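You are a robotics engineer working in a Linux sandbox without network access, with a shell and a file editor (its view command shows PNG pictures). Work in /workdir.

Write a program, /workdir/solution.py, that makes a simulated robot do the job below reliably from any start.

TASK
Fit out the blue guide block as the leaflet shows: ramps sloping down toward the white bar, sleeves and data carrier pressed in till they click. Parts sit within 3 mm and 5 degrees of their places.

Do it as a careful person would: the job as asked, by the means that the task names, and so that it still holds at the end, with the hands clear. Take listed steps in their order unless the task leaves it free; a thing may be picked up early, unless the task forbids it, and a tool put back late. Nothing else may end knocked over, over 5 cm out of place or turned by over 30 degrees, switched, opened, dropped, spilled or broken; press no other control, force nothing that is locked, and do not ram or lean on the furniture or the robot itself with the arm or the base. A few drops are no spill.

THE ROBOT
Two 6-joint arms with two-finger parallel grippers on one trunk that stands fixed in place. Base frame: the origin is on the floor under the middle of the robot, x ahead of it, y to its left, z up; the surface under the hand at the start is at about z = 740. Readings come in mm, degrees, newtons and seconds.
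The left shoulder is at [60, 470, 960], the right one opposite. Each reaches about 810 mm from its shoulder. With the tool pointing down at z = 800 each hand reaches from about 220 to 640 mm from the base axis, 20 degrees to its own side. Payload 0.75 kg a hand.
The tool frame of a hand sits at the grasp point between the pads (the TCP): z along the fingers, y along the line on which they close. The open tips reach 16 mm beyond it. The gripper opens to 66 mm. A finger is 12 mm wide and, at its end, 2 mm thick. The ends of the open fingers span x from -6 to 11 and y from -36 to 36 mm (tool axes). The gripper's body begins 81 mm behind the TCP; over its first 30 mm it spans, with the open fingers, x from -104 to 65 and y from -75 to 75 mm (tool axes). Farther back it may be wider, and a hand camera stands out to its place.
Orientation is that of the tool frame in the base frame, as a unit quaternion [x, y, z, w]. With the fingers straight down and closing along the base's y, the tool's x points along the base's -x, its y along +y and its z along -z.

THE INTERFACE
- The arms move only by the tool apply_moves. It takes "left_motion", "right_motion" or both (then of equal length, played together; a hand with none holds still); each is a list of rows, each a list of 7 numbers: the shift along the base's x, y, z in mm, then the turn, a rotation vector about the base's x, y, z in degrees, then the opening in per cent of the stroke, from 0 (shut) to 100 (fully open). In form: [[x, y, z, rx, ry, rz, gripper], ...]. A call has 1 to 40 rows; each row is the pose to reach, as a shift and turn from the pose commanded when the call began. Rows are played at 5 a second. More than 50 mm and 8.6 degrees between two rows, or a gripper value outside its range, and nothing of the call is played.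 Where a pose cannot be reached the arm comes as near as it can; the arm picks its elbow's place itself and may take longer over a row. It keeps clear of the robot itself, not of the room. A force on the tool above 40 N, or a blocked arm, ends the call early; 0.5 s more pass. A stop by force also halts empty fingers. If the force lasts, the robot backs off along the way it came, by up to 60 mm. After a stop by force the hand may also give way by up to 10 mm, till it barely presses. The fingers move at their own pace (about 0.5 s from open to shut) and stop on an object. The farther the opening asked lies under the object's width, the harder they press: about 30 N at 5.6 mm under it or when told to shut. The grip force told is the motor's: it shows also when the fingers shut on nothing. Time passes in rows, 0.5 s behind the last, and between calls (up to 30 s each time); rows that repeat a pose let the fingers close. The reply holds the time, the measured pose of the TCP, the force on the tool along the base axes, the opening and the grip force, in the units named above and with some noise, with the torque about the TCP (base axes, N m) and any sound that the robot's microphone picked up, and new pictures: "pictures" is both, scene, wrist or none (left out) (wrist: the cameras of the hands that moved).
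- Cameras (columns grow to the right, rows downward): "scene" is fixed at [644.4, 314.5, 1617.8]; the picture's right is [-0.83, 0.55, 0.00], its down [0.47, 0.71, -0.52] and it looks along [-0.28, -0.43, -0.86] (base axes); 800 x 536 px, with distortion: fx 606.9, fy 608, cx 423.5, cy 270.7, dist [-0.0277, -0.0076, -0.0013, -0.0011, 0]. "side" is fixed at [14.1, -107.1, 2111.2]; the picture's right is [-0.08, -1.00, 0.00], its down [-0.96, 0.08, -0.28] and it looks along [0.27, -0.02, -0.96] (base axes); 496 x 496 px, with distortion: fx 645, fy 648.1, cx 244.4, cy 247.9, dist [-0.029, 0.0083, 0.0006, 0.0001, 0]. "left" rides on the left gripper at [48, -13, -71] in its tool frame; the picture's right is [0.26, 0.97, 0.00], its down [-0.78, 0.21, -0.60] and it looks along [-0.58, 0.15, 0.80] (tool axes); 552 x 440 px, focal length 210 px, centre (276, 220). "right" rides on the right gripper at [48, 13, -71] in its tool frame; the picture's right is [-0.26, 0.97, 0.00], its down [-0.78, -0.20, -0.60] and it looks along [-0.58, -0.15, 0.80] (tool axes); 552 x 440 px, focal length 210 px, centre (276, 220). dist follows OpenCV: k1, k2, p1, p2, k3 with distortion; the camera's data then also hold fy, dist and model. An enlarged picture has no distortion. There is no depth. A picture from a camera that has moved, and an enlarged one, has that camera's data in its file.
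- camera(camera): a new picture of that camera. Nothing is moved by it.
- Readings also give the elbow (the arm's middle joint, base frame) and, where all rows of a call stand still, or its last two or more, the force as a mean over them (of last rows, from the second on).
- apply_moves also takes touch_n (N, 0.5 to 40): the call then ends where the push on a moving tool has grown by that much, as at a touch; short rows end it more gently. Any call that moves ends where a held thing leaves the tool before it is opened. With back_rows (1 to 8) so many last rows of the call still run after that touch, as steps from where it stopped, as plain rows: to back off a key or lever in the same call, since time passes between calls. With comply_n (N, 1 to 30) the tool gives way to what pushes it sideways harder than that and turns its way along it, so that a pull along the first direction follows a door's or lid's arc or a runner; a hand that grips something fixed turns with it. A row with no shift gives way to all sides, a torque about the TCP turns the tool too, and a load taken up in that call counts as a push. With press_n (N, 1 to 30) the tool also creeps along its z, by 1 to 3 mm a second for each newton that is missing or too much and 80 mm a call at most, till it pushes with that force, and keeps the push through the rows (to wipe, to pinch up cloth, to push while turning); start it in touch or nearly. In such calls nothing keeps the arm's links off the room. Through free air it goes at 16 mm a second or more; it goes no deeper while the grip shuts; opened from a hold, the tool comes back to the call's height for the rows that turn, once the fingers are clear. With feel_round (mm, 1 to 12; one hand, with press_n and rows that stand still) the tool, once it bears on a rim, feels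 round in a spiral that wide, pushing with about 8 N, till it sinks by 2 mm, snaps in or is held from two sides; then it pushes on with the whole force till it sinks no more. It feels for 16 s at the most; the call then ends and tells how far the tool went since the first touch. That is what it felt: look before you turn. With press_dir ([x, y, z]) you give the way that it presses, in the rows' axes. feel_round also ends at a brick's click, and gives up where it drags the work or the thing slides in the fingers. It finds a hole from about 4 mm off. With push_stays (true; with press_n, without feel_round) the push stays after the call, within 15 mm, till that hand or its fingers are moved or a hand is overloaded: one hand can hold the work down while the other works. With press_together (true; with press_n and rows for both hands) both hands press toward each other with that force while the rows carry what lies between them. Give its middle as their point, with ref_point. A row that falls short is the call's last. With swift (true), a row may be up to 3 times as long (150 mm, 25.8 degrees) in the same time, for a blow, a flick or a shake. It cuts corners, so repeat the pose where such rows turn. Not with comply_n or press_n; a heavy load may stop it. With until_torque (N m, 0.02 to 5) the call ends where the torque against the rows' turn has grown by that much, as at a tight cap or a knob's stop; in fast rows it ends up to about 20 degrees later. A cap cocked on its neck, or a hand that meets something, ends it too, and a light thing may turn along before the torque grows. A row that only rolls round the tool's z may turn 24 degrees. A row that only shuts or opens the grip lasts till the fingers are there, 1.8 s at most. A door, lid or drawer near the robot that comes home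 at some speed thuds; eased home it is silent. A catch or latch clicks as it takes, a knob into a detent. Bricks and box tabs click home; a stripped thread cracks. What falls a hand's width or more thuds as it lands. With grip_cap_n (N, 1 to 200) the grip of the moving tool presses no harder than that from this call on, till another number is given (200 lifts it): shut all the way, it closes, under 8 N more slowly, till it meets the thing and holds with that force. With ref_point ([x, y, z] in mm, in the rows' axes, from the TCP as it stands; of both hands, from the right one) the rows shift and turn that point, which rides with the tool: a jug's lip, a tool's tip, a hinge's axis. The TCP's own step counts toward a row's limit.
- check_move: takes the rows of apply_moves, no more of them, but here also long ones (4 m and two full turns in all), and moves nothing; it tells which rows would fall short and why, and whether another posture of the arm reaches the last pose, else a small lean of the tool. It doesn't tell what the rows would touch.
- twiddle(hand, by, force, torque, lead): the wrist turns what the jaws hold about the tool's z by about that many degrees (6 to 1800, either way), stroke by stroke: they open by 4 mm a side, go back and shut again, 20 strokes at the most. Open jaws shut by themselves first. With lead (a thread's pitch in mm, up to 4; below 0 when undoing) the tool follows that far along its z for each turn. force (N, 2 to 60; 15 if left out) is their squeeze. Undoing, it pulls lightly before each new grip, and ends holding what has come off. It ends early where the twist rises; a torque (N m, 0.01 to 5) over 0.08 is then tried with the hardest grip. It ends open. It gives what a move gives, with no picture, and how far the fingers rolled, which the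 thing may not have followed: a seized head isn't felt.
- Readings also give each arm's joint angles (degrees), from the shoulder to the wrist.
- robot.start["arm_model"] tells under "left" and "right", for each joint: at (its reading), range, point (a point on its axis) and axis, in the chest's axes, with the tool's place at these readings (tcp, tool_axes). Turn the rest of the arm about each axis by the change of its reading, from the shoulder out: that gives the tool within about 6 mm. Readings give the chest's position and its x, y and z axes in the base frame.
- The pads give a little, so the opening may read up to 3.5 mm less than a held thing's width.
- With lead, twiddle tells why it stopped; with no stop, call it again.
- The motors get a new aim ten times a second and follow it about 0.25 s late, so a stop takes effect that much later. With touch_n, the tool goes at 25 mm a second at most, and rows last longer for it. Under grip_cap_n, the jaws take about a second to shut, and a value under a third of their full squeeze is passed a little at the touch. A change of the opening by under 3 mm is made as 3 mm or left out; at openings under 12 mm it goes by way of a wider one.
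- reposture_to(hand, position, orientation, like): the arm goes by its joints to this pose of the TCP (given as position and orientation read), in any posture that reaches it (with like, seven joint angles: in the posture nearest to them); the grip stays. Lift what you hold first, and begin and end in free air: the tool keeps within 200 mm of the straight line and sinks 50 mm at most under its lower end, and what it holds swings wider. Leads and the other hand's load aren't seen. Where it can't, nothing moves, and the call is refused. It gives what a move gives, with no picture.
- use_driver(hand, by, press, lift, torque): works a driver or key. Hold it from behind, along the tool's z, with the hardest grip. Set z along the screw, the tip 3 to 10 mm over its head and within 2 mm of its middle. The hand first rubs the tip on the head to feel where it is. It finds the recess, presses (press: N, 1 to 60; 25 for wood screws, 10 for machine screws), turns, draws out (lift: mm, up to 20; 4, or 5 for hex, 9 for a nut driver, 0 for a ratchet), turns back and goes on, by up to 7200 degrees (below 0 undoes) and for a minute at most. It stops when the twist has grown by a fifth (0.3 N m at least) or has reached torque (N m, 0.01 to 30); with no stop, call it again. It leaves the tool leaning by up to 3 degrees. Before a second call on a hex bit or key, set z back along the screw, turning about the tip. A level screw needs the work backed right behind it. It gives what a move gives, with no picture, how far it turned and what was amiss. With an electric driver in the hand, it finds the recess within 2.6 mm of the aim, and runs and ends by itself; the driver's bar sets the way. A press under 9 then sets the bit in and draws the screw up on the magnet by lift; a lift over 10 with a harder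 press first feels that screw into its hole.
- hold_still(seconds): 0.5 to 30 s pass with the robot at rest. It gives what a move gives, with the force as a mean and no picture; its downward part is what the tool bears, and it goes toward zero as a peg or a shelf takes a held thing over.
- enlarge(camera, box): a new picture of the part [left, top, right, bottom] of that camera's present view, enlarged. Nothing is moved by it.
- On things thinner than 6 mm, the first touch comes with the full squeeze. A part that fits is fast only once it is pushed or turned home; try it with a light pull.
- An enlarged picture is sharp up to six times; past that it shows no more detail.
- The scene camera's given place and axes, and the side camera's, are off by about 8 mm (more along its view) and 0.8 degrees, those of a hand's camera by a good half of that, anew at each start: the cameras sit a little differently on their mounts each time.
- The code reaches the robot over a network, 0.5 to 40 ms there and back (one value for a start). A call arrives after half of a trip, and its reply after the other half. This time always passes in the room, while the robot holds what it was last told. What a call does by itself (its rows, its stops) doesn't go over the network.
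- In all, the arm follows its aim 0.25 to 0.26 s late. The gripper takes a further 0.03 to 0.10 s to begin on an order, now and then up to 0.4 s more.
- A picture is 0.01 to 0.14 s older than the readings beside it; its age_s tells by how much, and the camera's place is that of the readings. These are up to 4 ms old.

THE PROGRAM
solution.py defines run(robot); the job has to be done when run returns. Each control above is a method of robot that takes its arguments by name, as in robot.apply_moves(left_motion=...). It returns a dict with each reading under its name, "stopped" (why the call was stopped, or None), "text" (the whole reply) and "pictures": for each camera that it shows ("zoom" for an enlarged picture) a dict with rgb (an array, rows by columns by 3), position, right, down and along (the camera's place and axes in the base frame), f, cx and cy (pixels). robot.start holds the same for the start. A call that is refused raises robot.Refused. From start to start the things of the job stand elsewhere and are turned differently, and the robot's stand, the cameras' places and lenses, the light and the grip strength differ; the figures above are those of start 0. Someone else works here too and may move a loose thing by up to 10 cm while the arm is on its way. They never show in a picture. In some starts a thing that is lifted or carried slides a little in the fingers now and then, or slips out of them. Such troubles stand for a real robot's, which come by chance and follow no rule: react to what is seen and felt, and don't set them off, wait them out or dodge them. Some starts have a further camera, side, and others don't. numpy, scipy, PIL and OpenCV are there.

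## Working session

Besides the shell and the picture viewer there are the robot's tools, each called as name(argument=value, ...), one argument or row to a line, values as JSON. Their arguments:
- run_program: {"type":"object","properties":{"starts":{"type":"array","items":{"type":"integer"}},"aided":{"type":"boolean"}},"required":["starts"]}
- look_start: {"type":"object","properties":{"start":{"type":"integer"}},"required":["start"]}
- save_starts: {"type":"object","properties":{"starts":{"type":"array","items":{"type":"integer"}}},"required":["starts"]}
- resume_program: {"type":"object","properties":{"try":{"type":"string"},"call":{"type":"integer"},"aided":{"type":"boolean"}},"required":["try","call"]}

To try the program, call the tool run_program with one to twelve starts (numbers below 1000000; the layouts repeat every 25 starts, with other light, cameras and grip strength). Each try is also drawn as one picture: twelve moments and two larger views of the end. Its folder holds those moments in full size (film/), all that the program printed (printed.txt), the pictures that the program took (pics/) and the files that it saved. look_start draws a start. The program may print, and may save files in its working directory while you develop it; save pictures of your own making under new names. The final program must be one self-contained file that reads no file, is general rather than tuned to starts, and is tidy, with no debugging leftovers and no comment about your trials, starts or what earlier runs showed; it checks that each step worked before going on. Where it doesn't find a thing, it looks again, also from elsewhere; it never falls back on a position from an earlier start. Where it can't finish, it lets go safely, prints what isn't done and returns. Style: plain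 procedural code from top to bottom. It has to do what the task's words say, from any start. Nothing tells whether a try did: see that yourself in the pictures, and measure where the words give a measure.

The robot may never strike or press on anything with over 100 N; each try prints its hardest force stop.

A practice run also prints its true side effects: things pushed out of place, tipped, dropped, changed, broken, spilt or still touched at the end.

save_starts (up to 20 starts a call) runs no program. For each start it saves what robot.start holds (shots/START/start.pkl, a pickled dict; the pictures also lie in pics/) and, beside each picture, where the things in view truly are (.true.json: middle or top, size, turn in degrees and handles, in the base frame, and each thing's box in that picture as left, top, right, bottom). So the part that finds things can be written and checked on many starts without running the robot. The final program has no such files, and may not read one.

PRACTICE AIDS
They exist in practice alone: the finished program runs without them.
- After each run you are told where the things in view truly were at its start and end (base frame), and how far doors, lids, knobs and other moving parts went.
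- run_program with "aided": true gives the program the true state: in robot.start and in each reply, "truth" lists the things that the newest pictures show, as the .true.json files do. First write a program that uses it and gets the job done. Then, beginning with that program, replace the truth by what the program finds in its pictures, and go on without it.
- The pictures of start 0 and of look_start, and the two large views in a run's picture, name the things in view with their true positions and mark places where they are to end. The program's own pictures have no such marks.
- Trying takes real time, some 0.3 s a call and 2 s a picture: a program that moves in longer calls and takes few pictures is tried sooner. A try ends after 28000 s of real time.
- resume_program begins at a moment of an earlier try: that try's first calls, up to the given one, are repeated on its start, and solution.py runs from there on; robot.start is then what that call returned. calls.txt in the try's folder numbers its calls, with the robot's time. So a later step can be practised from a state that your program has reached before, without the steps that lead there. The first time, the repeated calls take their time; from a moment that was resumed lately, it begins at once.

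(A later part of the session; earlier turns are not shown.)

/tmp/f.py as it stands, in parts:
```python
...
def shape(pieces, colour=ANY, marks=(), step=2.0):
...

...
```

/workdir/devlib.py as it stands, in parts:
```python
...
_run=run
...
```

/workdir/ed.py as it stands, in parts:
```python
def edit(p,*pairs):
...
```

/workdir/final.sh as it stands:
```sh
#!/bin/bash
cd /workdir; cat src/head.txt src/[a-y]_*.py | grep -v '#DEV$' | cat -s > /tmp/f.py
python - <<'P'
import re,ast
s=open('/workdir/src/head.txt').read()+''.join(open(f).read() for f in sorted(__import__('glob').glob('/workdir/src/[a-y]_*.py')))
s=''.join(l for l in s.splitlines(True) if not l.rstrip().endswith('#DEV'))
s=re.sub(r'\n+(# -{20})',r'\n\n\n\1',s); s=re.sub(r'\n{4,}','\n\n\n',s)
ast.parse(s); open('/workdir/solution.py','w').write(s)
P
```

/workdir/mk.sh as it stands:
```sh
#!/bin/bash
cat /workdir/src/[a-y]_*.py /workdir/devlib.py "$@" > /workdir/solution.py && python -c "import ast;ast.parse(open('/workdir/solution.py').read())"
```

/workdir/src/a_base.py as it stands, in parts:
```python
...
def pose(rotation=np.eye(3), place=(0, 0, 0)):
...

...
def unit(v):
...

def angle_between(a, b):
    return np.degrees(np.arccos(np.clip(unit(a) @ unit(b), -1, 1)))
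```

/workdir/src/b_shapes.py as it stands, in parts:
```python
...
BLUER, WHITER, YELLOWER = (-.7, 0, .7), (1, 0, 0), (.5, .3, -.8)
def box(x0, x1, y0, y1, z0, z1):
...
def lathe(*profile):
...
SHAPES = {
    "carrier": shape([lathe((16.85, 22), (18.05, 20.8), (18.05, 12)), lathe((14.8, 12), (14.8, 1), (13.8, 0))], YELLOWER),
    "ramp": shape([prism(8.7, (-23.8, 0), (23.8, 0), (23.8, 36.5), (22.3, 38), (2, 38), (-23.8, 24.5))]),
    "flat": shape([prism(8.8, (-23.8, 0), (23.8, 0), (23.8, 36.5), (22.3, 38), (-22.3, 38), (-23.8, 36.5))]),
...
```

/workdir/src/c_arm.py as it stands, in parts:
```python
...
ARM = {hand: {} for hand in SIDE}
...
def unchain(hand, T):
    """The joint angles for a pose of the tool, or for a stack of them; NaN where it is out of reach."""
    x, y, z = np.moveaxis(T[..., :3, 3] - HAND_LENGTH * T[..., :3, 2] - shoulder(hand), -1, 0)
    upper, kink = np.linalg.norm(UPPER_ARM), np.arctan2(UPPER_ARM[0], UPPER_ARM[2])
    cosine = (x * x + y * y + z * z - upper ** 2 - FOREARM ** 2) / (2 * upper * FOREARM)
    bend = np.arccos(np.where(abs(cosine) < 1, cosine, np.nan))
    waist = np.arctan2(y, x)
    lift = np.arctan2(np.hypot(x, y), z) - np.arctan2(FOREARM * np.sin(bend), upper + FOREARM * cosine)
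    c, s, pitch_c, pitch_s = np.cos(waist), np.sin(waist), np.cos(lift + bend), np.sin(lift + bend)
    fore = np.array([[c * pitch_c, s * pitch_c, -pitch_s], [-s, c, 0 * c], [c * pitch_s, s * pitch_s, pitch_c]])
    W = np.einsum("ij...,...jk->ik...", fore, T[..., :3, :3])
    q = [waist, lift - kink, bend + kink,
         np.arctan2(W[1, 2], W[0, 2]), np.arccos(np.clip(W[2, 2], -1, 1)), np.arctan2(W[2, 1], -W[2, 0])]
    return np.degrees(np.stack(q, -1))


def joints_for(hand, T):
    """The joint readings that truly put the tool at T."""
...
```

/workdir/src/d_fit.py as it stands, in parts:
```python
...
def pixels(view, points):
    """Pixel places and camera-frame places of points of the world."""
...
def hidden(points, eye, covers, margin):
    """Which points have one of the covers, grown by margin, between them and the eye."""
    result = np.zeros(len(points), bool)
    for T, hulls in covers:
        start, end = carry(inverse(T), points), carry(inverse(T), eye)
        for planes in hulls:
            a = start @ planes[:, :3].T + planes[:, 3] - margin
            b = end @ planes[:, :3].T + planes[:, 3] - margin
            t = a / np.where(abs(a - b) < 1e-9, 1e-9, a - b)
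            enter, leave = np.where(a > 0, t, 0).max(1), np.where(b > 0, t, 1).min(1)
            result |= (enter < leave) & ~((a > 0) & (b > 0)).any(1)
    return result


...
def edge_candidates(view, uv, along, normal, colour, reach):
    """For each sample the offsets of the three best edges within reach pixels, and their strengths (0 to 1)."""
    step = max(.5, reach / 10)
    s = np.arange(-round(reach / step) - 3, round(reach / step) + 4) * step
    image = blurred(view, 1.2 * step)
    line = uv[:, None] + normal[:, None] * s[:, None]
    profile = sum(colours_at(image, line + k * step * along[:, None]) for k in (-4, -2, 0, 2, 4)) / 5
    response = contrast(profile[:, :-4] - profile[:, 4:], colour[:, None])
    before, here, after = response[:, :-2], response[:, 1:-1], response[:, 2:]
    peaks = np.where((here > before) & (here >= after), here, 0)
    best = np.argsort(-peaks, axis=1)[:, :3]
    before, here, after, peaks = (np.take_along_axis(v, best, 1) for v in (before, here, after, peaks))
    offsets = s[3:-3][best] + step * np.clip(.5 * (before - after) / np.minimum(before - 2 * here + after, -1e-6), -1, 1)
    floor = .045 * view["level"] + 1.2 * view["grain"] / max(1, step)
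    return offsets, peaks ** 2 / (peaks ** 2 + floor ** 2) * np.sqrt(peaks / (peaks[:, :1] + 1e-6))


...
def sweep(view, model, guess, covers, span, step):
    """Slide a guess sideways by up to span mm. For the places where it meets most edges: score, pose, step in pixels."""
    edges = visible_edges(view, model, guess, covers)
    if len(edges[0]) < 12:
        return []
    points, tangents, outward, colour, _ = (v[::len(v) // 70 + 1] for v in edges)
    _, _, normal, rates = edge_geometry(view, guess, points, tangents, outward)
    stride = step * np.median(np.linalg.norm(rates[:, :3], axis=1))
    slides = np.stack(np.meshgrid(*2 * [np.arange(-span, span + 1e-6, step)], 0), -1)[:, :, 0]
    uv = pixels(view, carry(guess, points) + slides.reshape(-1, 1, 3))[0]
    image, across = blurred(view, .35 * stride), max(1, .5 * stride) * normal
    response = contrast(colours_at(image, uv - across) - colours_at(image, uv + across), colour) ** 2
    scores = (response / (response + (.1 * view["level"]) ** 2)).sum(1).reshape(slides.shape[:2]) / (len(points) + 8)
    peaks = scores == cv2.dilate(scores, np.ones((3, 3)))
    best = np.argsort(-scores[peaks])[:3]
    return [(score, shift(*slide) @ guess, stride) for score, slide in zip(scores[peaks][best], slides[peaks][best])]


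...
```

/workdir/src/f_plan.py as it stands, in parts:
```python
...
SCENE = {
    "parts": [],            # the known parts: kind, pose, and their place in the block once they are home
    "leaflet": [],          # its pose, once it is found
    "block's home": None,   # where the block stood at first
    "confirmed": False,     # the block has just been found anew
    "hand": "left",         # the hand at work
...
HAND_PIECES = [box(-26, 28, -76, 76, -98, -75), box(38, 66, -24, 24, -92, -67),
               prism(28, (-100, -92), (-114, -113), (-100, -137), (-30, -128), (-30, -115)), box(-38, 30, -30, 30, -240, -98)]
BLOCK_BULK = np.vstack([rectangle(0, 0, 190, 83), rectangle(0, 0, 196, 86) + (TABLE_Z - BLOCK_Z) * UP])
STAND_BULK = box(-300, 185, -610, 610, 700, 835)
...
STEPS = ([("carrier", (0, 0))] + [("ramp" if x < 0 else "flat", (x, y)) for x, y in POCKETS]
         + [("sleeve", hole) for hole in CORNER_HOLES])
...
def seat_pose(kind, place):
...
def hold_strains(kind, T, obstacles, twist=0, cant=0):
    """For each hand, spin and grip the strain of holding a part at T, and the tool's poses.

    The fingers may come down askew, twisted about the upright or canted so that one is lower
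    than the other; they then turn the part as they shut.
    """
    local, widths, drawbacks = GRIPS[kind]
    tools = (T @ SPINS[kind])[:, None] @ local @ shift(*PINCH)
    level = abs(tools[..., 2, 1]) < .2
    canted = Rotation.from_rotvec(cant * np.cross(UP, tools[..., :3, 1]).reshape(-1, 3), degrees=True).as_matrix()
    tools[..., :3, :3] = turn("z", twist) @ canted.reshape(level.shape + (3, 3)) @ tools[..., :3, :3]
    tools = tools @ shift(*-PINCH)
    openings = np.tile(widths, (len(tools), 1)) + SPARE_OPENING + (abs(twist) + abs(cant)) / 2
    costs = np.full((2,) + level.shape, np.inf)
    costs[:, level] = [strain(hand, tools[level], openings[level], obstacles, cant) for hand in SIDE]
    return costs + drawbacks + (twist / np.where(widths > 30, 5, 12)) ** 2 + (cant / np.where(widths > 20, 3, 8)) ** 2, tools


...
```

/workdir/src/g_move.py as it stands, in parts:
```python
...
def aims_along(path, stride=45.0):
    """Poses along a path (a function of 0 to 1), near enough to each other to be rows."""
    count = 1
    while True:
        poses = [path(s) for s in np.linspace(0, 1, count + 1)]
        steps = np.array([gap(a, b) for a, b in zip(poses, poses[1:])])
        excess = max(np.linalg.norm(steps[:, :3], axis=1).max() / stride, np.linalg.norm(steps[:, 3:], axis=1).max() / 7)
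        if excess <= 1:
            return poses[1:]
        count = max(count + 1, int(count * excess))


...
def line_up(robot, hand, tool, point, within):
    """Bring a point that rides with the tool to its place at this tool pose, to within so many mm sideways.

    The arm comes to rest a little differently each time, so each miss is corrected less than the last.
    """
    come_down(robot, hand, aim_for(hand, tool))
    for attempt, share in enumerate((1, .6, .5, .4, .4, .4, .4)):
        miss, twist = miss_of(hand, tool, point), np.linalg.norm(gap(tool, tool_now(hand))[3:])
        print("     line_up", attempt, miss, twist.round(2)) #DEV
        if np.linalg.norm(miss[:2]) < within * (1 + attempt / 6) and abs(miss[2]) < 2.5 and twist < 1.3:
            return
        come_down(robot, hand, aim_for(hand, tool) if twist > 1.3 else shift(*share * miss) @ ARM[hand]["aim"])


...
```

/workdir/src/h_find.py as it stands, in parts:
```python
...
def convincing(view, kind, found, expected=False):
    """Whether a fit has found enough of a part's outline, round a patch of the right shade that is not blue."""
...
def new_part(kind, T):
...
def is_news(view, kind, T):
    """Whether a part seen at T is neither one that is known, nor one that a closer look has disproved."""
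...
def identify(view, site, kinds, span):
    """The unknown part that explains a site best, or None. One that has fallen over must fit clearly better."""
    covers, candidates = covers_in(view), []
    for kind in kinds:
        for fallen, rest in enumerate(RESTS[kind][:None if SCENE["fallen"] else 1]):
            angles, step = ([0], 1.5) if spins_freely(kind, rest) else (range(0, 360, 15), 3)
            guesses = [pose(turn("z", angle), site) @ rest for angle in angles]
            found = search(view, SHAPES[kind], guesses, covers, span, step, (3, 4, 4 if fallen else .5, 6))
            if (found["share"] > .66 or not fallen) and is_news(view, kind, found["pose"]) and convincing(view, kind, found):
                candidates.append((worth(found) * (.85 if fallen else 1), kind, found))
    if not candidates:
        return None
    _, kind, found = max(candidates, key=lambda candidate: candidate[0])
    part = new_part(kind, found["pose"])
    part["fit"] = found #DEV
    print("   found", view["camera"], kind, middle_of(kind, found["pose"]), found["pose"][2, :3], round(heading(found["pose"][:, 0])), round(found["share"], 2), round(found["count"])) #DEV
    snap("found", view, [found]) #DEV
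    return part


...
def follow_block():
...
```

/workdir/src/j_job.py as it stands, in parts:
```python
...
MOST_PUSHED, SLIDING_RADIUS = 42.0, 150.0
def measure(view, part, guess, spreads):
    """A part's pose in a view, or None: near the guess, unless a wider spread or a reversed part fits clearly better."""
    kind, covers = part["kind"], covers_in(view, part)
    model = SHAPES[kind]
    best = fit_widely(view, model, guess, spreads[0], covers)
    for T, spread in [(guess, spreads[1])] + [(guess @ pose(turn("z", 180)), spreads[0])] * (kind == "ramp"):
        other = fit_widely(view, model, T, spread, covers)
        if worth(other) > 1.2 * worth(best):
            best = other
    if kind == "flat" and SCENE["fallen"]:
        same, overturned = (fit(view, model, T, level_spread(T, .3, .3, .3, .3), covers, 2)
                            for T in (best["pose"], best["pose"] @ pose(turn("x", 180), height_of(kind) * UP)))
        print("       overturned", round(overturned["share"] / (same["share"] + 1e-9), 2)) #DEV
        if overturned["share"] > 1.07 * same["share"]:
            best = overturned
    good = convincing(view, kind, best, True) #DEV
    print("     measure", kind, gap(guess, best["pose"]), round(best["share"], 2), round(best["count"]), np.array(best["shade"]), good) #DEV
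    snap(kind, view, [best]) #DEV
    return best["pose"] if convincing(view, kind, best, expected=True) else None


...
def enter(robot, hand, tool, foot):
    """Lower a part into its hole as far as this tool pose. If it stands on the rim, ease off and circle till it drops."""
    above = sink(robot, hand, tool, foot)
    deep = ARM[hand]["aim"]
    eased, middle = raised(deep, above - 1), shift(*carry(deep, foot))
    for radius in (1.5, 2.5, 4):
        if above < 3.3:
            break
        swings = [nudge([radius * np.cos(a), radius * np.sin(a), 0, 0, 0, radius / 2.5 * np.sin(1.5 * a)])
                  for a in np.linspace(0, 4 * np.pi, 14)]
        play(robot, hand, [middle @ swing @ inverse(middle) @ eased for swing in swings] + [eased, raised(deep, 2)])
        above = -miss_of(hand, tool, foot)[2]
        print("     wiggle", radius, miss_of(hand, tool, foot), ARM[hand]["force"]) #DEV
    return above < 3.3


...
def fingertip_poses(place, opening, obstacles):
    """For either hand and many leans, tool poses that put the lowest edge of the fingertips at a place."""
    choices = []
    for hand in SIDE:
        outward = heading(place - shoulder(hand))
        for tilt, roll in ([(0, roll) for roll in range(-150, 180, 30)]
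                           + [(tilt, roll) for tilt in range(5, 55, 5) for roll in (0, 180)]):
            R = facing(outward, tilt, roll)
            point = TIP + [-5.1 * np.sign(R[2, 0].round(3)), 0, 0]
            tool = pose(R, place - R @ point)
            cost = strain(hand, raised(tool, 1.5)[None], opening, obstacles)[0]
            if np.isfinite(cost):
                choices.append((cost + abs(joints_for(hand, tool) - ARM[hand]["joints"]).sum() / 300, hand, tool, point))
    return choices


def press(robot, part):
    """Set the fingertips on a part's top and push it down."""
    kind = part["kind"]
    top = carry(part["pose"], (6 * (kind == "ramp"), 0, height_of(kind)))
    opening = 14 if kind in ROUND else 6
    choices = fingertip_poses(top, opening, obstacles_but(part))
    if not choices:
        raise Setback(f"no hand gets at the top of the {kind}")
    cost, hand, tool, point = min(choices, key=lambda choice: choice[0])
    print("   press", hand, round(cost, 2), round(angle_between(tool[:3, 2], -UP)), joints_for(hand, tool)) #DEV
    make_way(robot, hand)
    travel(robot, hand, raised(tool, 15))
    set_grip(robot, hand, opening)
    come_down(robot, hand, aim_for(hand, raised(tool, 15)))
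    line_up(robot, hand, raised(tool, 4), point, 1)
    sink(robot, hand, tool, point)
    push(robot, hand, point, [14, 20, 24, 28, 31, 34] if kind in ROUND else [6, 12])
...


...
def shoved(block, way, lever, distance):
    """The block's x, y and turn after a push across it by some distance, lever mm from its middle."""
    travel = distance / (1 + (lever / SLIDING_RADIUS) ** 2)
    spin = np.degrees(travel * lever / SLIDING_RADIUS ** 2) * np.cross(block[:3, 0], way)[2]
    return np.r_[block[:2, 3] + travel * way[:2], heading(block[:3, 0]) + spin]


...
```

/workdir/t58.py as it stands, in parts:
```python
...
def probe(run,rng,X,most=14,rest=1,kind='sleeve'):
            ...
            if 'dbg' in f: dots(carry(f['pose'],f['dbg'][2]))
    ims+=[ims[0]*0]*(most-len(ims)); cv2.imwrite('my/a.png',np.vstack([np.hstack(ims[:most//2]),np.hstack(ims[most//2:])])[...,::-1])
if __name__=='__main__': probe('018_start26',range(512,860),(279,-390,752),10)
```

```bash
cd /workdir && python - <<'E'
from ed import *
edit('a_base.py',('''def angle_between(a, b):
    return np.degrees(np.arccos(np.clip(unit(a) @ unit(b), -1, 1)))
''','''def angle_between(a, b): #DEV
    return np.degrees(np.arccos(np.clip(unit(a) @ unit(b), -1, 1))) #DEV
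'''))
edit('b_shapes.py',('lathe((14.8, 12), (14.8, 1), (13.8, 0))], YELLOWER),','lathe((14.8, 12), (14.8, 1), (13.8, 0))],\n                     YELLOWER),'))
edit('c_arm.py',('    lift = np.arctan2','    pitch = np.arctan2'),('np.cos(lift + bend), np.sin(lift + bend)','np.cos(pitch + bend), np.sin(pitch + bend)'),('[waist, lift - kink','[waist, pitch - kink'))
edit('d_fit.py',('''    offsets = s[3:-3][best] + step * np.clip(.5 * (before - after) / np.minimum(before - 2 * here + after, -1e-6), -1, 1)
''','''    bow = np.minimum(before - 2 * here + after, -1e-6)
    offsets = s[3:-3][best] + step * np.clip(.5 * (before - after) / bow, -1, 1)
'''),('For the places where it meets most edges: score, pose, step in pixels.','Where it meets most edges: score, pose and step in pixels.'),
('enter, leave = np.where','first, last = np.where'),('(enter < leave)','(first < last)'))
edit('f_plan.py',('(-30, -115)), box(-38, 30, -30, 30, -240, -98)]','(-30, -115)),\n               box(-38, 30, -30, 30, -240, -98)]'),
('''    return costs + drawbacks + (twist / np.where(widths > 30, 5, 12)) ** 2 + (cant / np.where(widths > 20, 3, 8)) ** 2, tools
''','''    askew = (twist / np.where(widths > 30, 5, 12)) ** 2 + (cant / np.where(widths > 20, 3, 8)) ** 2
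    return costs + drawbacks + askew, tools
'''))
edit('g_move.py',('''        excess = max(np.linalg.norm(steps[:, :3], axis=1).max() / stride, np.linalg.norm(steps[:, 3:], axis=1).max() / 7)
''','''        excess = (np.linalg.norm(steps.reshape(-1, 2, 3), axis=2) / [stride, 7]).max()
'''),('for attempt, share in enumerate','for tries, share in enumerate'),('"     line_up", attempt,','"     line_up", tries,'),('(1 + attempt / 6)','(1 + tries / 6)'))
edit('h_find.py',('''            if (found["share"] > .66 or not fallen) and is_news(view, kind, found["pose"]) and convincing(view, kind, found):
''','''            if (convincing(view, kind, found) and (found["share"] > .66 or not fallen)
                    and is_news(view, kind, found["pose"])):
'''))
edit('j_job.py',("near the guess, unless a wider spread or a reversed part fits clearly better.","near the guess, unless it fits clearly better farther off or reversed."),
("Lower a part into its hole as far as this tool pose. If it stands on the rim, ease off and circle till it drops.","Lower a part into its hole as far as this tool pose. If it stands on the rim, circle till it drops."),
('''                choices.append((cost + abs(joints_for(hand, tool) - ARM[hand]["joints"]).sum() / 300, hand, tool, point))
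''','''                swing = abs(joints_for(hand, tool) - ARM[hand]["joints"]).sum()
                choices.append((cost + swing / 300, hand, tool, point))
'''),('    cost, hand, tool, point = min(choices','    _, hand, tool, point = min(choices'),('hand, round(cost, 2), round','hand, round(_, 2), round'),
('''    travel = distance / (1 + (lever / SLIDING_RADIUS) ** 2)
    spin = np.degrees(travel * lever''','''    slide = distance / (1 + (lever / SLIDING_RADIUS) ** 2)
    spin = np.degrees(slide * lever'''),('block[:2, 3] + travel * way','block[:2, 3] + slide * way'))
E
./final.sh; awk 'length>120{print NR": "$0}' solution.py; sed -n 1,22p solution.py; grep -n -B3 -A3 "^# -----" solution.py | sed -n 8,30p; python -c "import solution"
```

```text
"""Fit out the blue guide block: the data carrier, two ramp shoes, two flat shoes and four bolt sleeves.

Things are found by fitting their outlines to the pictures, and the block serves as the gauge by which
each arm's errors are learnt. Every part is looked at from close by, gripped, measured in the hand,
lowered into its place, pressed home and checked before the next one is taken.
"""
import itertools

import cv2
import numpy as np
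from scipy.spatial import ConvexHull
from scipy.spatial.transform import Rotation


# ---------------------------------------------------------------- poses (mm, degrees)

UP = np.array([0.0, 0.0, 1.0])


def turn(axis, angle):
    c, s = np.cos(np.radians(angle)), np.sin(np.radians(angle))
    return np.array({"x": [[1, 0, 0], [0, c, -s], [0, s, c]],
--
85-    return np.degrees(np.arctan2(v[1], v[0]))
86-
87-
88:# ---------------------------------------------------------------- shapes
89-# A shape has convex "hulls" (planes, for hiding and for clearance) and edge samples (for fitting).
90-# A sample is: point, tangent, outward direction, the normals of its two faces, sharp or not, and
91-# the colour by which its inside exceeds its outside (zero: any change).
--
191-}
192-
193-
194:# ---------------------------------------------------------------- the arms and what is learnt about them
195-
196-SIDE = {"left": 1.0, "right": -1.0}
197-UPPER_ARM, FOREARM, HAND_LENGTH = np.array([59.55, 0.0, 300.0]), 300.0, 199.7
--
286-    KNOWN["doubt"][slots, slots] = np.square(FIRST_DOUBT[slots])
287-
288-
289:# ---------------------------------------------------------------- fitting shapes to pictures
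290-# A view is a picture with its lens and its camera's pose ("eye"); "covers" are the (pose, hulls)
291-# of whatever may stand in the way.
```

run_program(
  starts=[13,14,15,16,17,18],
)

```text
start 13: the program ran to its end; ended at 647 s after 394 calls; force stops 0; side effects: none; picture: runs/020_start13/film.png
truly, at the start (base frame, mm): guide block middle [386.0, -93.0, 782.0], turned 93.0 degrees; ramp shoe middle [704.0, 194.0, 759.0], turned -29.0 degrees; ramp shoe middle [616.0, 176.0, 759.0], turned -67.0 degrees; flat shoe middle [576.0, 103.0, 759.0], turned 15.0 degrees; flat shoe middle [524.0, 291.0, 759.0], turned 160.0 degrees; bolt sleeve middle [546.0, -490.0, 753.0], turned -174.0 degrees; bolt sleeve middle [434.0, -454.0, 753.0], turned 44.0 degrees; bolt sleeve middle [537.0, -115.0, 753.0], turned 61.0 degrees; bolt sleeve middle [438.0, -338.0, 753.0], turned -123.0 degrees; data carrier middle [604.0, -265.0, 751.0], turned -150.0 degrees
truly, at the end (base frame, mm): guide block middle [386.0, -93.0, 782.0], turned 93.0 degrees; ramp shoe middle [358.0, -173.0, 824.0], turned 93.0 degrees; ramp shoe middle [422.0, -170.0, 824.0], turned 93.0 degrees; flat shoe middle [349.0, -17.0, 824.0], turned -87.0 degrees; flat shoe middle [413.0, -13.0, 824.0], turned -87.0 degrees; bolt sleeve middle [462.0, -249.0, 821.0], turned -141.0 degrees; bolt sleeve middle [444.0, 70.0, 821.0], turned 58.0 degrees; bolt sleeve middle [309.0, 63.0, 821.0], turned 94.0 degrees; bolt sleeve middle [327.0, -257.0, 821.0], turned -107.0 degrees; data carrier middle [386.0, -93.0, 824.0], turned -126.0 degrees
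The guide block is fitted out.

start 14: the program ran to its end; ended at 707 s after 421 calls; force stops 0; side effects: none; picture: runs/020_start14/film.png
truly, at the start (base frame, mm): guide block middle [418.0, -94.0, 782.0], turned -86.0 degrees; ramp shoe middle [413.0, 263.0, 759.0], turned 66.0 degrees; ramp shoe middle [501.0, 249.0, 759.0], turned -84.0 degrees; flat shoe middle [606.0, 201.0, 759.0], turned 84.0 degrees; flat shoe middle [544.0, 307.0, 759.0], turned -6.0 degrees; bolt sleeve middle [530.0, -467.0, 753.0], turned -168.0 degrees; bolt sleeve middle [322.0, -375.0, 753.0], turned -36.0 degrees; bolt sleeve middle [389.0, -362.0, 753.0], turned -164.0 degrees; bolt sleeve middle [609.0, -416.0, 753.0], turned -109.0 degrees; data carrier middle [606.0, -23.0, 751.0], turned 123.0 degrees
truly, at the end (base frame, mm): guide block middle [386.0, -100.0, 782.0], turned -89.0 degrees; ramp shoe middle [353.0, -23.0, 824.0], turned -89.0 degrees; ramp shoe middle [417.0, -22.0, 824.0], turned -89.0 degrees; flat shoe middle [420.0, -178.0, 824.0], turned 91.0 degrees; flat shoe middle [356.0, -179.0, 824.0], turned -89.0 degrees; bolt sleeve middle [316.0, 59.0, 821.0], turned -107.0 degrees; bolt sleeve middle [452.0, 61.0, 821.0], turned -65.0 degrees; bolt sleeve middle [321.0, -261.0, 821.0], turned -143.0 degrees; bolt sleeve middle [457.0, -259.0, 821.0], turned -86.0 degrees; data carrier middle [386.0, -100.0, 824.0], turned -155.0 degrees; green hose plug middle [330.0, 655.0, 747.0], turned 90.0 degrees; red hose plug middle [375.0, 655.0, 747.0], turned 90.0 degrees; yellow hose plug middle [420.0, 655.0, 747.0], turned 90.0 degrees
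The guide block is fitted out.

start 15: the program ran to its end; ended at 636 s after 391 calls; force stops 0; side effects: none; picture: runs/020_start15/film.png
truly, at the start (base frame, mm): guide block middle [382.0, -133.0, 782.0], turned 84.0 degrees; ramp shoe middle [525.0, 75.0, 759.0], turned 128.0 degrees; ramp shoe middle [429.0, 122.0, 759.0], turned -61.0 degrees; flat shoe middle [573.0, 196.0, 759.0], turned 166.0 degrees; flat shoe middle [332.0, 266.0, 759.0], turned 132.0 degrees; bolt sleeve middle [414.0, -514.0, 753.0], turned 81.0 degrees; bolt sleeve middle [562.0, -109.0, 753.0], turned -29.0 degrees; bolt sleeve middle [240.0, -344.0, 753.0], turned -174.0 degrees; bolt sleeve middle [579.0, -420.0, 753.0], turned -66.0 degrees; data carrier middle [352.0, -393.0, 751.0], turned -131.0 degrees; leaflet middle [701.0, -94.0, 873.0], turned -88.0 degrees
truly, at the end (base frame, mm): guide block middle [382.0, -133.0, 782.0], turned 84.0 degrees; ramp shoe middle [342.0, -207.0, 824.0], turned 84.0 degrees; ramp shoe middle [406.0, -213.0, 824.0], turned 84.0 degrees; flat shoe middle [359.0, -52.0, 824.0], turned 84.0 degrees; flat shoe middle [422.0, -58.0, 824.0], turned -96.0 degrees; bolt sleeve middle [432.0, -299.0, 821.0], turned 113.0 degrees; bolt sleeve middle [467.0, 19.0, 821.0], turned -25.0 degrees; bolt sleeve middle [331.0, 34.0, 821.0], turned 99.0 degrees; bolt sleeve middle [297.0, -284.0, 821.0], turned -31.0 degrees; data carrier middle [382.0, -133.0, 824.0], turned -97.0 degrees; green hose plug middle [280.0, 605.0, 747.0], turned 90.0 degrees; red hose plug middle [325.0, 605.0, 747.0], turned 90.0 degrees; blue hose plug middle [235.0, 605.0, 747.0], turned 90.0 degrees
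The guide block is fitted out.

start 16: the program ran to its end; ended at 674 s after 408 calls; force stops 0; side effects: none; picture: runs/020_start16/film.png
truly, at the start (base frame, mm): guide block middle [432.0, -50.0, 782.0], turned -100.0 degrees; ramp shoe middle [491.0, 308.0, 759.0], turned -115.0 degrees; ramp shoe middle [540.0, 198.0, 759.0], turned -119.0 degrees; flat shoe middle [300.0, 296.0, 759.0], turned -133.0 degrees; flat shoe middle [380.0, 258.0, 759.0], turned -171.0 degrees; bolt sleeve middle [592.0, -92.0, 753.0], turned 36.0 degrees; bolt sleeve middle [531.0, -301.0, 753.0], turned 136.0 degrees; bolt sleeve middle [430.0, -477.0, 753.0], turned -31.0 degrees; bolt sleeve middle [648.0, -418.0, 753.0], turned -162.0 degrees; data carrier middle [474.0, -543.0, 751.0], turned 124.0 degrees; leaflet middle [740.0, 8.0, 873.0], turned -92.0 degrees
truly, at the end (base frame, mm): guide block middle [432.0, -50.0, 782.0], turned -100.0 degrees; ramp shoe middle [415.0, 33.0, 824.0], turned -100.0 degrees; ramp shoe middle [478.0, 22.0, 824.0], turned -100.0 degrees; flat shoe middle [387.0, -121.0, 824.0], turned -100.0 degrees; flat shoe middle [450.0, -132.0, 824.0], turned 80.0 degrees; bolt sleeve middle [471.0, -219.0, 821.0], turned 35.0 degrees; bolt sleeve middle [528.0, 96.0, 821.0], turned -145.0 degrees; bolt sleeve middle [394.0, 120.0, 821.0], turned 92.0 degrees; bolt sleeve middle [337.0, -195.0, 821.0], turned 7.0 degrees; data carrier middle [432.0, -50.0, 824.0], turned -177.0 degrees; blue hose plug middle [285.0, 655.0, 747.0], turned 90.0 degrees; green hose plug middle [330.0, 655.0, 747.0], turned 90.0 degrees
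The guide block is fitted out.

start 17: the program ran to its end; ended at 2068 s after 1701 calls; force stops 0; side effects: none; picture: runs/020_start17/film.png
truly, at the start (base frame, mm): guide block middle [466.0, -42.0, 782.0], turned -87.0 degrees; ramp shoe middle [479.0, 263.0, 759.0], turned -124.0 degrees; ramp shoe middle [533.0, 222.0, 759.0], turned -91.0 degrees; flat shoe middle [551.0, 282.0, 759.0], turned -151.0 degrees; flat shoe middle [595.0, 200.0, 759.0], turned 49.0 degrees; bolt sleeve middle [639.0, -227.0, 753.0], turned -63.0 degrees; bolt sleeve middle [485.0, -306.0, 750.0], turned 9.0 degrees; bolt sleeve middle [311.0, -196.0, 753.0], turned 106.0 degrees; bolt sleeve middle [677.0, -416.0, 753.0], turned -38.0 degrees; data carrier middle [309.0, -341.0, 751.0], turned -173.0 degrees
truly, at the end (base frame, mm): guide block middle [467.0, -42.0, 782.0], turned -87.0 degrees; ramp shoe middle [494.0, 38.0, 824.0], turned -87.0 degrees; ramp shoe middle [430.0, 34.0, 824.0], turned -86.0 degrees; flat shoe middle [439.0, -122.0, 824.0], turned 93.0 degrees; flat shoe middle [503.0, -118.0, 824.0], turned 94.0 degrees; bolt sleeve middle [731.0, -224.0, 751.0], turned -82.0 degrees; bolt sleeve middle [408.0, -206.0, 821.0], turned 122.0 degrees; bolt sleeve middle [389.0, 114.0, 821.0], turned -156.0 degrees; bolt sleeve middle [525.0, 122.0, 821.0], turned 55.0 degrees; data carrier middle [467.0, -42.0, 824.0], turned 160.0 degrees; blue hose plug middle [285.0, 655.0, 747.0], turned 90.0 degrees; green hose plug middle [330.0, 655.0, 747.0], turned 90.0 degrees; red hose plug middle [375.0, 655.0, 747.0], turned 90.0 degrees; yellow hose plug middle [420.0, 655.0, 747.0], turned 90.0 degrees
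Setback: the sleeve is not where it was
Setback: the sleeve is not where it was
Setback: the sleeve is not where it was
Setback: the sleeve is not where it was
Setback: the sleeve is not where it was
Setback: no hand gets at the sleeve
Setback: the sleeve is not where it was
Setback: the sleeve is not where it was
Setback: the sleeve is not where it was
Setback: the sleeve is not where it was
Setback: the sleeve is not where it was
Setback: the sleeve is not where it was
Setback: the sleeve is not where it was
Setback: the sleeve is not where it was
Not done: sleeve at (160, 68)

start 18: the program ran to its end; ended at 594 s after 373 calls; force stops 0; side effects: none; picture: runs/020_start18/film.png
truly, at the start (base frame, mm): guide block middle [386.0, -245.0, 782.0], turned -98.0 degrees; ramp shoe middle [379.0, 212.0, 759.0], turned -129.0 degrees; ramp shoe middle [388.0, 27.0, 759.0], turned -70.0 degrees; flat shoe middle [359.0, 93.0, 759.0], turned 99.0 degrees; flat shoe middle [508.0, 202.0, 759.0], turned -107.0 degrees; bolt sleeve middle [346.0, -522.0, 753.0], turned -180.0 degrees; bolt sleeve middle [566.0, -161.0, 753.0], turned 142.0 degrees; bolt sleeve middle [570.0, -229.0, 753.0], turned -116.0 degrees; bolt sleeve middle [555.0, -422.0, 753.0], turned 95.0 degrees; data carrier middle [650.0, -626.0, 751.0], turned 111.0 degrees; leaflet middle [714.0, -291.0, 873.0], turned -91.0 degrees
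truly, at the end (base frame, mm): guide block middle [386.0, -245.0, 782.0], turned -98.0 degrees; ramp shoe middle [429.0, -172.0, 824.0], turned -98.0 degrees; ramp shoe middle [365.0, -163.0, 824.0], turned -98.0 degrees; flat shoe middle [343.0, -318.0, 824.0], turned 82.0 degrees; flat shoe middle [407.0, -327.0, 824.0], turned -98.0 degrees; bolt sleeve middle [476.0, -96.0, 821.0], turned -127.0 degrees; bolt sleeve middle [431.0, -413.0, 821.0], turned 123.0 degrees; bolt sleeve middle [296.0, -394.0, 821.0], turned -163.0 degrees; bolt sleeve middle [341.0, -77.0, 821.0], turned 137.0 degrees; data carrier middle [386.0, -245.0, 824.0], turned 172.0 degrees; green hose plug middle [280.0, 505.0, 747.0], turned 90.0 degrees; blue hose plug middle [235.0, 505.0, 747.0], turned 90.0 degrees
The guide block is fitted out.
```

View /workdir/runs/020_start17/film.png

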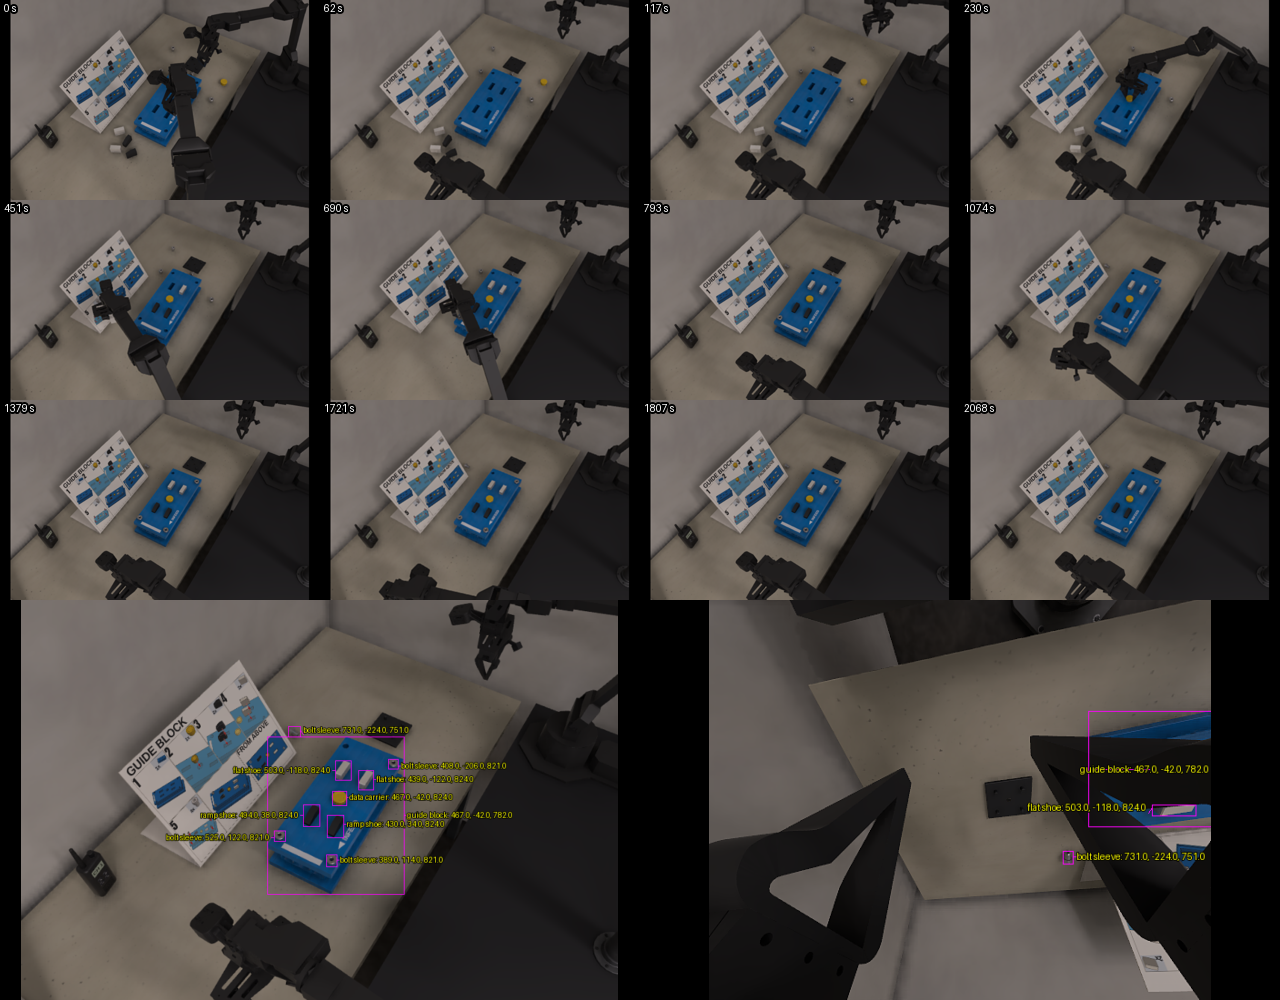

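```bash
cd /workdir; ls runs/020_start17 runs/020_start17/film; ls runs/020_start17/pics | wc -l; head -c 600 runs/020_start17/calls.txt; cat tr.sh; cat lg.py
```

```text
runs/020_start17:
calls.txt
film
film.png
pics
printed.txt
solution.py

runs/020_start17/film:
00_0s.png
01_62s.png
02_117s.png
03_230s.png
04_451s.png
05_690s.png
06_793s.png
07_1074s.png
08_1379s.png
09_1721s.png
10_1807s.png
11_2068s.png
2174
1 0.8 s reposture_to
2 1.5 s reposture_to
3 4.1 s apply_moves
4 6.0 s apply_moves
5 6.1 s camera
6 9.5 s apply_moves
7 9.5 s camera
8 13.2 s apply_moves
9 13.2 s camera
10 14.5 s apply_moves
11 18.2 s apply_moves
12 18.2 s camera
13 21.2 s apply_moves
14 21.2 s camera
15 23.4 s apply_moves
16 27.1 s apply_moves
17 27.1 s camera
18 28.7 s apply_moves
19 28.7 s camera
20 31.9 s apply_moves
21 34.0 s apply_moves
22 34.0 s camera
23 37.4 s apply_moves
24 37.4 s camera
25 38.7 s apply_moves
26 42.4 s apply_moves
27 42.4 s camera
28 45.5 s apply_moves
29 45.5 s camera
30 47.7 s apply_moves
31 51.4 s#!/bin/bash
# tr.sh run from-pattern [n]
awk "/$2/,0" runs/$1/trace.txt | sed 's/ *other [0-9.]*//g; s/array//g; s/np.float64//; s/  */ /g; s/\[ /[/g' | awk '/^ @/{printf " @%s",$2; next} {printf "\n%s",$0}' | grep -v "stops so far" | grep -v "${4:-line_up\|^ block [0-9]* (}" | cut -c1-${5:-135} | head -${3:-60}
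import pickle, cv2, numpy as np
def load(d):
    L=pickle.load(open(f'runs/{d}/log.pkl','rb'))
    for k,a,r in L:
        for p in r['pictures'].values():
            if p['rgb'].ndim<3: p['rgb']=cv2.imdecode(p['rgb'],1)
    return L
```

```bash
cd /workdir && cp solution.py old/final_v1.py && ./mk.sh && rm -rf runs/020_start17/pics
```

```text
(no output)
```

run_program(
  starts=[17],
)

```text
start 17: the program ran to its end; ended at 841 s after 592 calls; force stops 0; side effects: none; picture: runs/021_start17/film.png
truly, at the start (base frame, mm): guide block middle [466.0, -42.0, 782.0], turned -87.0 degrees; ramp shoe middle [479.0, 263.0, 759.0], turned -124.0 degrees; ramp shoe middle [533.0, 222.0, 759.0], turned -91.0 degrees; flat shoe middle [551.0, 282.0, 759.0], turned -151.0 degrees; flat shoe middle [595.0, 200.0, 759.0], turned 49.0 degrees; bolt sleeve middle [639.0, -227.0, 753.0], turned -63.0 degrees; bolt sleeve middle [485.0, -306.0, 750.0], turned 9.0 degrees; bolt sleeve middle [311.0, -196.0, 753.0], turned 106.0 degrees; bolt sleeve middle [677.0, -416.0, 753.0], turned -38.0 degrees; data carrier middle [309.0, -341.0, 751.0], turned -173.0 degrees
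truly, at the end (base frame, mm): guide block middle [466.0, -42.0, 782.0], turned -87.0 degrees; ramp shoe middle [430.0, 34.0, 824.0], turned -87.0 degrees; ramp shoe middle [494.0, 38.0, 824.0], turned -87.0 degrees; flat shoe middle [439.0, -122.0, 824.0], turned 93.0 degrees; flat shoe middle [503.0, -118.0, 824.0], turned 93.0 degrees; bolt sleeve middle [408.0, -206.0, 821.0], turned -50.0 degrees; bolt sleeve middle [544.0, -198.0, 821.0], turned 68.0 degrees; bolt sleeve middle [389.0, 114.0, 821.0], turned 161.0 degrees; bolt sleeve middle [525.0, 122.0, 821.0], turned 56.0 degrees; data carrier middle [466.0, -42.0, 824.0], turned 160.0 degrees; blue hose plug middle [285.0, 655.0, 747.0], turned 90.0 degrees; green hose plug middle [330.0, 655.0, 747.0], turned 90.0 degrees; red hose plug middle [375.0, 655.0, 747.0], turned 90.0 degrees; yellow hose plug middle [420.0, 655.0, 747.0], turned 90.0 degrees
The guide block is fitted out.; wiggles 4 blocked 0 calls 593 pics 220 cpu 70
```

```bash
cd /workdir && python - <<'E'
import cv2,glob,numpy as np
fs=sorted(glob.glob('runs/020_start17/film/*.png')); ims=[]
for f in fs[:8]:
    im=cv2.imread(f); h,w=im.shape[:2]; c=im[int(.12*h):int(.48*h),int(.36*w):int(.72*w)]
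    c=cv2.resize((255*(c/255.)**.6).astype(np.uint8),(400,268),interpolation=cv2.INTER_CUBIC); cv2.putText(c,f.split('/')[-1],(5,15),0,.5,(0,255,255)); ims.append(c)
cv2.imwrite('my/a.png',np.vstack([np.hstack(ims[:4]),np.hstack(ims[4:])])); print(im.shape)
E
grep -E "found|take|STEP|Setback" runs/021_start17/trace.txt | grep -v "@" | cut -c1-125 | sed 's/  */ /g' | head -50
```

```text
(400, 640, 3)
 found scene flat [554.07 275.87 754.68] [-0.01 0.01 1. ] -151 0.93 129
 found scene ramp [534.84 216.54 756.39] [0. 0.01 1. ] -91 0.98 110
 found scene flat [596.87 193.88 756.52] [-0. 0.02 1. ] -131 0.97 119
 found scene ramp [480.75 257.02 755.79] [0. 0.01 1. ] -124 0.83 80
 found scene carrier [ 308.92 -347.42 748.96] [ 0. -0. 1.] -1 0.82 67
 found scene sleeve [ 310.27 -200.56 753.18] [-0. -0. 1.] -2 0.69 131
 found scene sleeve [ 639.78 -232.8 751.95] [0. 0. 1.] 0 0.64 125
 found scene sleeve [ 676.38 -421.16 753.76] [0. 0. 1.] -1 0.63 124
 found scene sleeve [ 482.39 -307.82 753.67] [-0.97 -0.02 0.24] 81 0.82 94
STEP carrier (0, 0) 196
 take right 0.9 0.1 [ 308.93 -347.44 737.96] tilt 7 cam 0.13 36.0 (0, 0) [ 19.62 16.53 135.58 16.72 30.17 71.63]
STEP ramp (-78, -32) 233
 take left 0.2 0.0 [480.83 256.89 736.79] tilt 0 cam 0.0 17.0 (0, 0) [-26.76 38.38 89.48 1.22 52.92 -79.72]
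STEP ramp (-78, 32) 258
 take left 0.8 0.3 [535. 216.48 737.39] tilt 15 cam 0.26 17.0 (0, 0) [-22.78 46.5 75.06 -15.64 54.71 -99.83]
STEP flat (78, -32) 286
 take left 3.6 0.3 [554.29 275.73 735.68] tilt 15 cam 0.27 17.0 (0, 0) [-26.49 42.93 82.17 18.32 47.92 116.56]
 take right 0.1 0.0 [412.21 -26.71 824.8 ] tilt 0 cam -0.0 17.0 (0, 0) [ 51.32 50.68 46.75 2.12 82.75 -97.87]
STEP flat (78, 32) 333
 take left 4.6 0.8 [597.11 193.69 737.52] tilt 16 cam -0.27 47.0 (0, 0) [-25.86 53.52 60.35 -3.63 52.06 20.35]
 take right 0.1 0.0 [411.65 -27.42 824.95] tilt 0 cam 0.0 17.0 (0, 0) [50.87 51.6 44.95 2.21 83.65 21.75]
STEP sleeve (-160, -68) 378
 take right 2.9 1.0 [ 310.26 -200.56 739.68] tilt 30 cam -0.5 24.0 (0, 0) [ 62.02 24.67 125.5 -54.47 35.3 127.1 ]
STEP sleeve (-160, 68) 422
 take right 5.3 0.7 [ 676.38 -421.16 740.26] tilt 15 cam 0.26 24.0 (0, 0) [ 5.71 57.27 53.39 -3.09 55.28 -157.08
 take left 1.3 0.3 [411.89 -25.99 824.85] tilt 15 cam 0.26 24.0 (0, 0) [-58.14 50.41 50.41 12.12 69.29 138.34]
STEP sleeve (160, -68) 488
 take right 2.6 1.6 [ 639.83 -232.78 738.45] tilt 15 cam -0.26 24.0 (0, 0) [21.16 60.62 46.75 4.63 57.81 -5.69]
STEP sleeve (160, 68) 526
 take right 7.4 0.0 [ 481.54 -320.89 750.39] tilt 1 cam 0.02 24.0 (0, 0) [ 22.55 37.44 93.05 0.3 49.2 -58.14]
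 take right 4.6 1.3 [ 443.17 -193.05 832.39] tilt 30 cam 0.5 24.0 (0, 0) [ 46.68 50.36 56.27 -19.04 95.23 -40.07]
```

View /workdir/my/a.png

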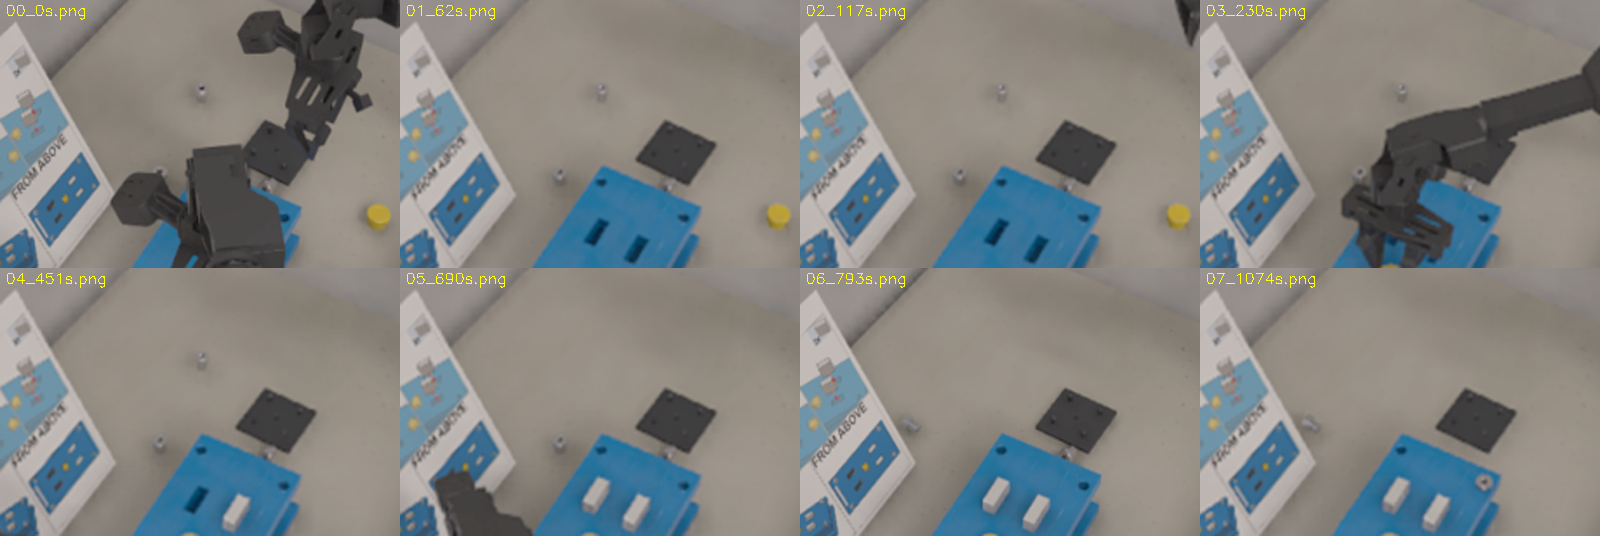

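```bash
cd /workdir && awk '$2>688 && $2<790{printf "%s:%s:%s ", $1,$2,substr($4,1,3)}' runs/020_start17/calls.txt | cut -c1-1500; cat > x_res.py <<'E'

DONE=7
def main(robot):
    r=robot.hold_still(seconds=.5); pics={}
    for c in ('scene','side','left','right'):
        try: pics[c]=robot.camera(camera=c)['pictures'][c]
        except robot.Refused: pass
    robot.start=dict(r,pictures=pics); _run(robot)
_sb=seek_block
def seek_block(robot):
    _sb(robot)
    if not SCENE['parts']:
        SCENE['parts']=[dict(new_part(k,seat_pose(k,p)),seat=p) for k,p in STEPS[:DONE]]
_ov=overlook
def overlook(*a):
    r=_ov(*a); follow_block(); return r
E
./mk.sh x_res.py
```

```text
478:689.1:app 479:690.4:app 480:692.1:app 481:693.4:app 482:698.6:app 483:701.3:app 484:702.4:app 485:702.4:cam 486:705.0:app 487:705.0:enl 488:706.8:app 489:707.7:app 490:707.7:cam 491:707.9:enl 492:709.5:app 493:711.7:app 494:712.6:app 495:712.6:cam 496:712.7:enl 497:713.0:cam 498:713.1:enl 499:713.9:enl 500:714.2:enl 501:714.8:enl 502:715.8:enl 503:718.3:app 504:718.3:cam 505:718.5:enl 506:718.7:enl 507:720.9:enl 508:723.4:enl 509:724.0:enl 510:724.4:enl 511:724.8:enl 512:725.4:enl 513:725.7:enl 514:726.0:enl 515:726.3:enl 516:734.4:app 517:735.5:app 518:735.5:cam 519:738.3:app 520:738.3:enl 521:739.6:app 522:739.6:cam 523:739.7:enl 524:740.5:enl 525:741.4:enl 526:741.9:enl 527:742.1:enl 528:743.3:enl 529:743.6:enl 530:747.4:app 531:749.3:app 532:750.2:app 533:750.2:cam 534:750.3:enl 535:750.5:cam 536:750.7:enl 537:751.2:enl 538:751.7:enl 539:752.4:enl 540:752.9:enl 541:753.1:enl 542:756.2:app 543:756.2:cam 544:756.4:enl 545:757.0:enl 546:759.3:enl 547:759.9:enl 548:760.4:enl 549:762.8:enl 550:763.7:enl 551:763.9:enl 552:764.4:enl 553:772.9:app 554:773.8:app 555:773.9:cam 556:776.6:app 557:776.6:enl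 558:777.9:app 559:777.9:cam 560:778.0:enl 561:778.6:enl 562:779.0:enl 563:779.4:enl 564:780.0:enl 565:780.8:enl 566:784.6:app 567:786.6:app 568:787.5:app 569:787.5:cam 570:787.6:enl 571:787.8:cam 572:787.9:enl 573:788.6:enl 574:789.3:enl 575:789.6:enl 576:789.8:enl 
```

resume_program(
  try="020_start17",
  call=489,
)

```text
start 17: the program ran to its end; ended at 2574 s after 1633 calls; force stops 0; side effects: none; picture: runs/022_start17/film.png
truly, at the start (base frame, mm): guide block middle [466.0, -42.0, 782.0], turned -87.0 degrees; ramp shoe middle [479.0, 263.0, 759.0], turned -124.0 degrees; ramp shoe middle [533.0, 222.0, 759.0], turned -91.0 degrees; flat shoe middle [551.0, 282.0, 759.0], turned -151.0 degrees; flat shoe middle [595.0, 200.0, 759.0], turned 49.0 degrees; bolt sleeve middle [639.0, -227.0, 753.0], turned -63.0 degrees; bolt sleeve middle [485.0, -306.0, 750.0], turned 9.0 degrees; bolt sleeve middle [311.0, -196.0, 753.0], turned 106.0 degrees; bolt sleeve middle [677.0, -416.0, 753.0], turned -38.0 degrees; data carrier middle [309.0, -341.0, 751.0], turned -173.0 degrees
truly, at the end (base frame, mm): guide block middle [480.0, -48.0, 782.0], turned -85.0 degrees; ramp shoe middle [504.0, 33.0, 824.0], turned -85.0 degrees; ramp shoe middle [441.0, 27.0, 824.0], turned -85.0 degrees; flat shoe middle [455.0, -128.0, 824.0], turned 95.0 degrees; flat shoe middle [519.0, -122.0, 824.0], turned 95.0 degrees; bolt sleeve middle [731.0, -224.0, 751.0], turned -82.0 degrees; bolt sleeve middle [428.0, -213.0, 821.0], turned 120.0 degrees; bolt sleeve middle [397.0, 105.0, 821.0], turned -154.0 degrees; bolt sleeve middle [533.0, 118.0, 821.0], turned 57.0 degrees; data carrier middle [480.0, -48.0, 824.0], turned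 162.0 degrees; blue hose plug middle [285.0, 655.0, 747.0], turned 90.0 degrees; green hose plug middle [330.0, 655.0, 747.0], turned 90.0 degrees; red hose plug middle [375.0, 655.0, 747.0], turned 90.0 degrees; yellow hose plug middle [420.0, 655.0, 747.0], turned 90.0 degrees
the sleeve is not where it was;    pushed [ 5.4  13.13  2.23] [ 1.42 -5.33  2.23]; the sleeve is not where it was; the sleeve is not where it was; the sleeve is not where it was; the sleeve is not where it was; the sleeve is not where it was; the sleeve is not where it was; the sleeve is not where it was; the sleeve is not where it was; the sleeve is not where it was; the sleeve is not where it was; Not done: sleeve at (160, 68); wiggles 0 blocked 0 calls 1634 pics 1204 cpu 766
```

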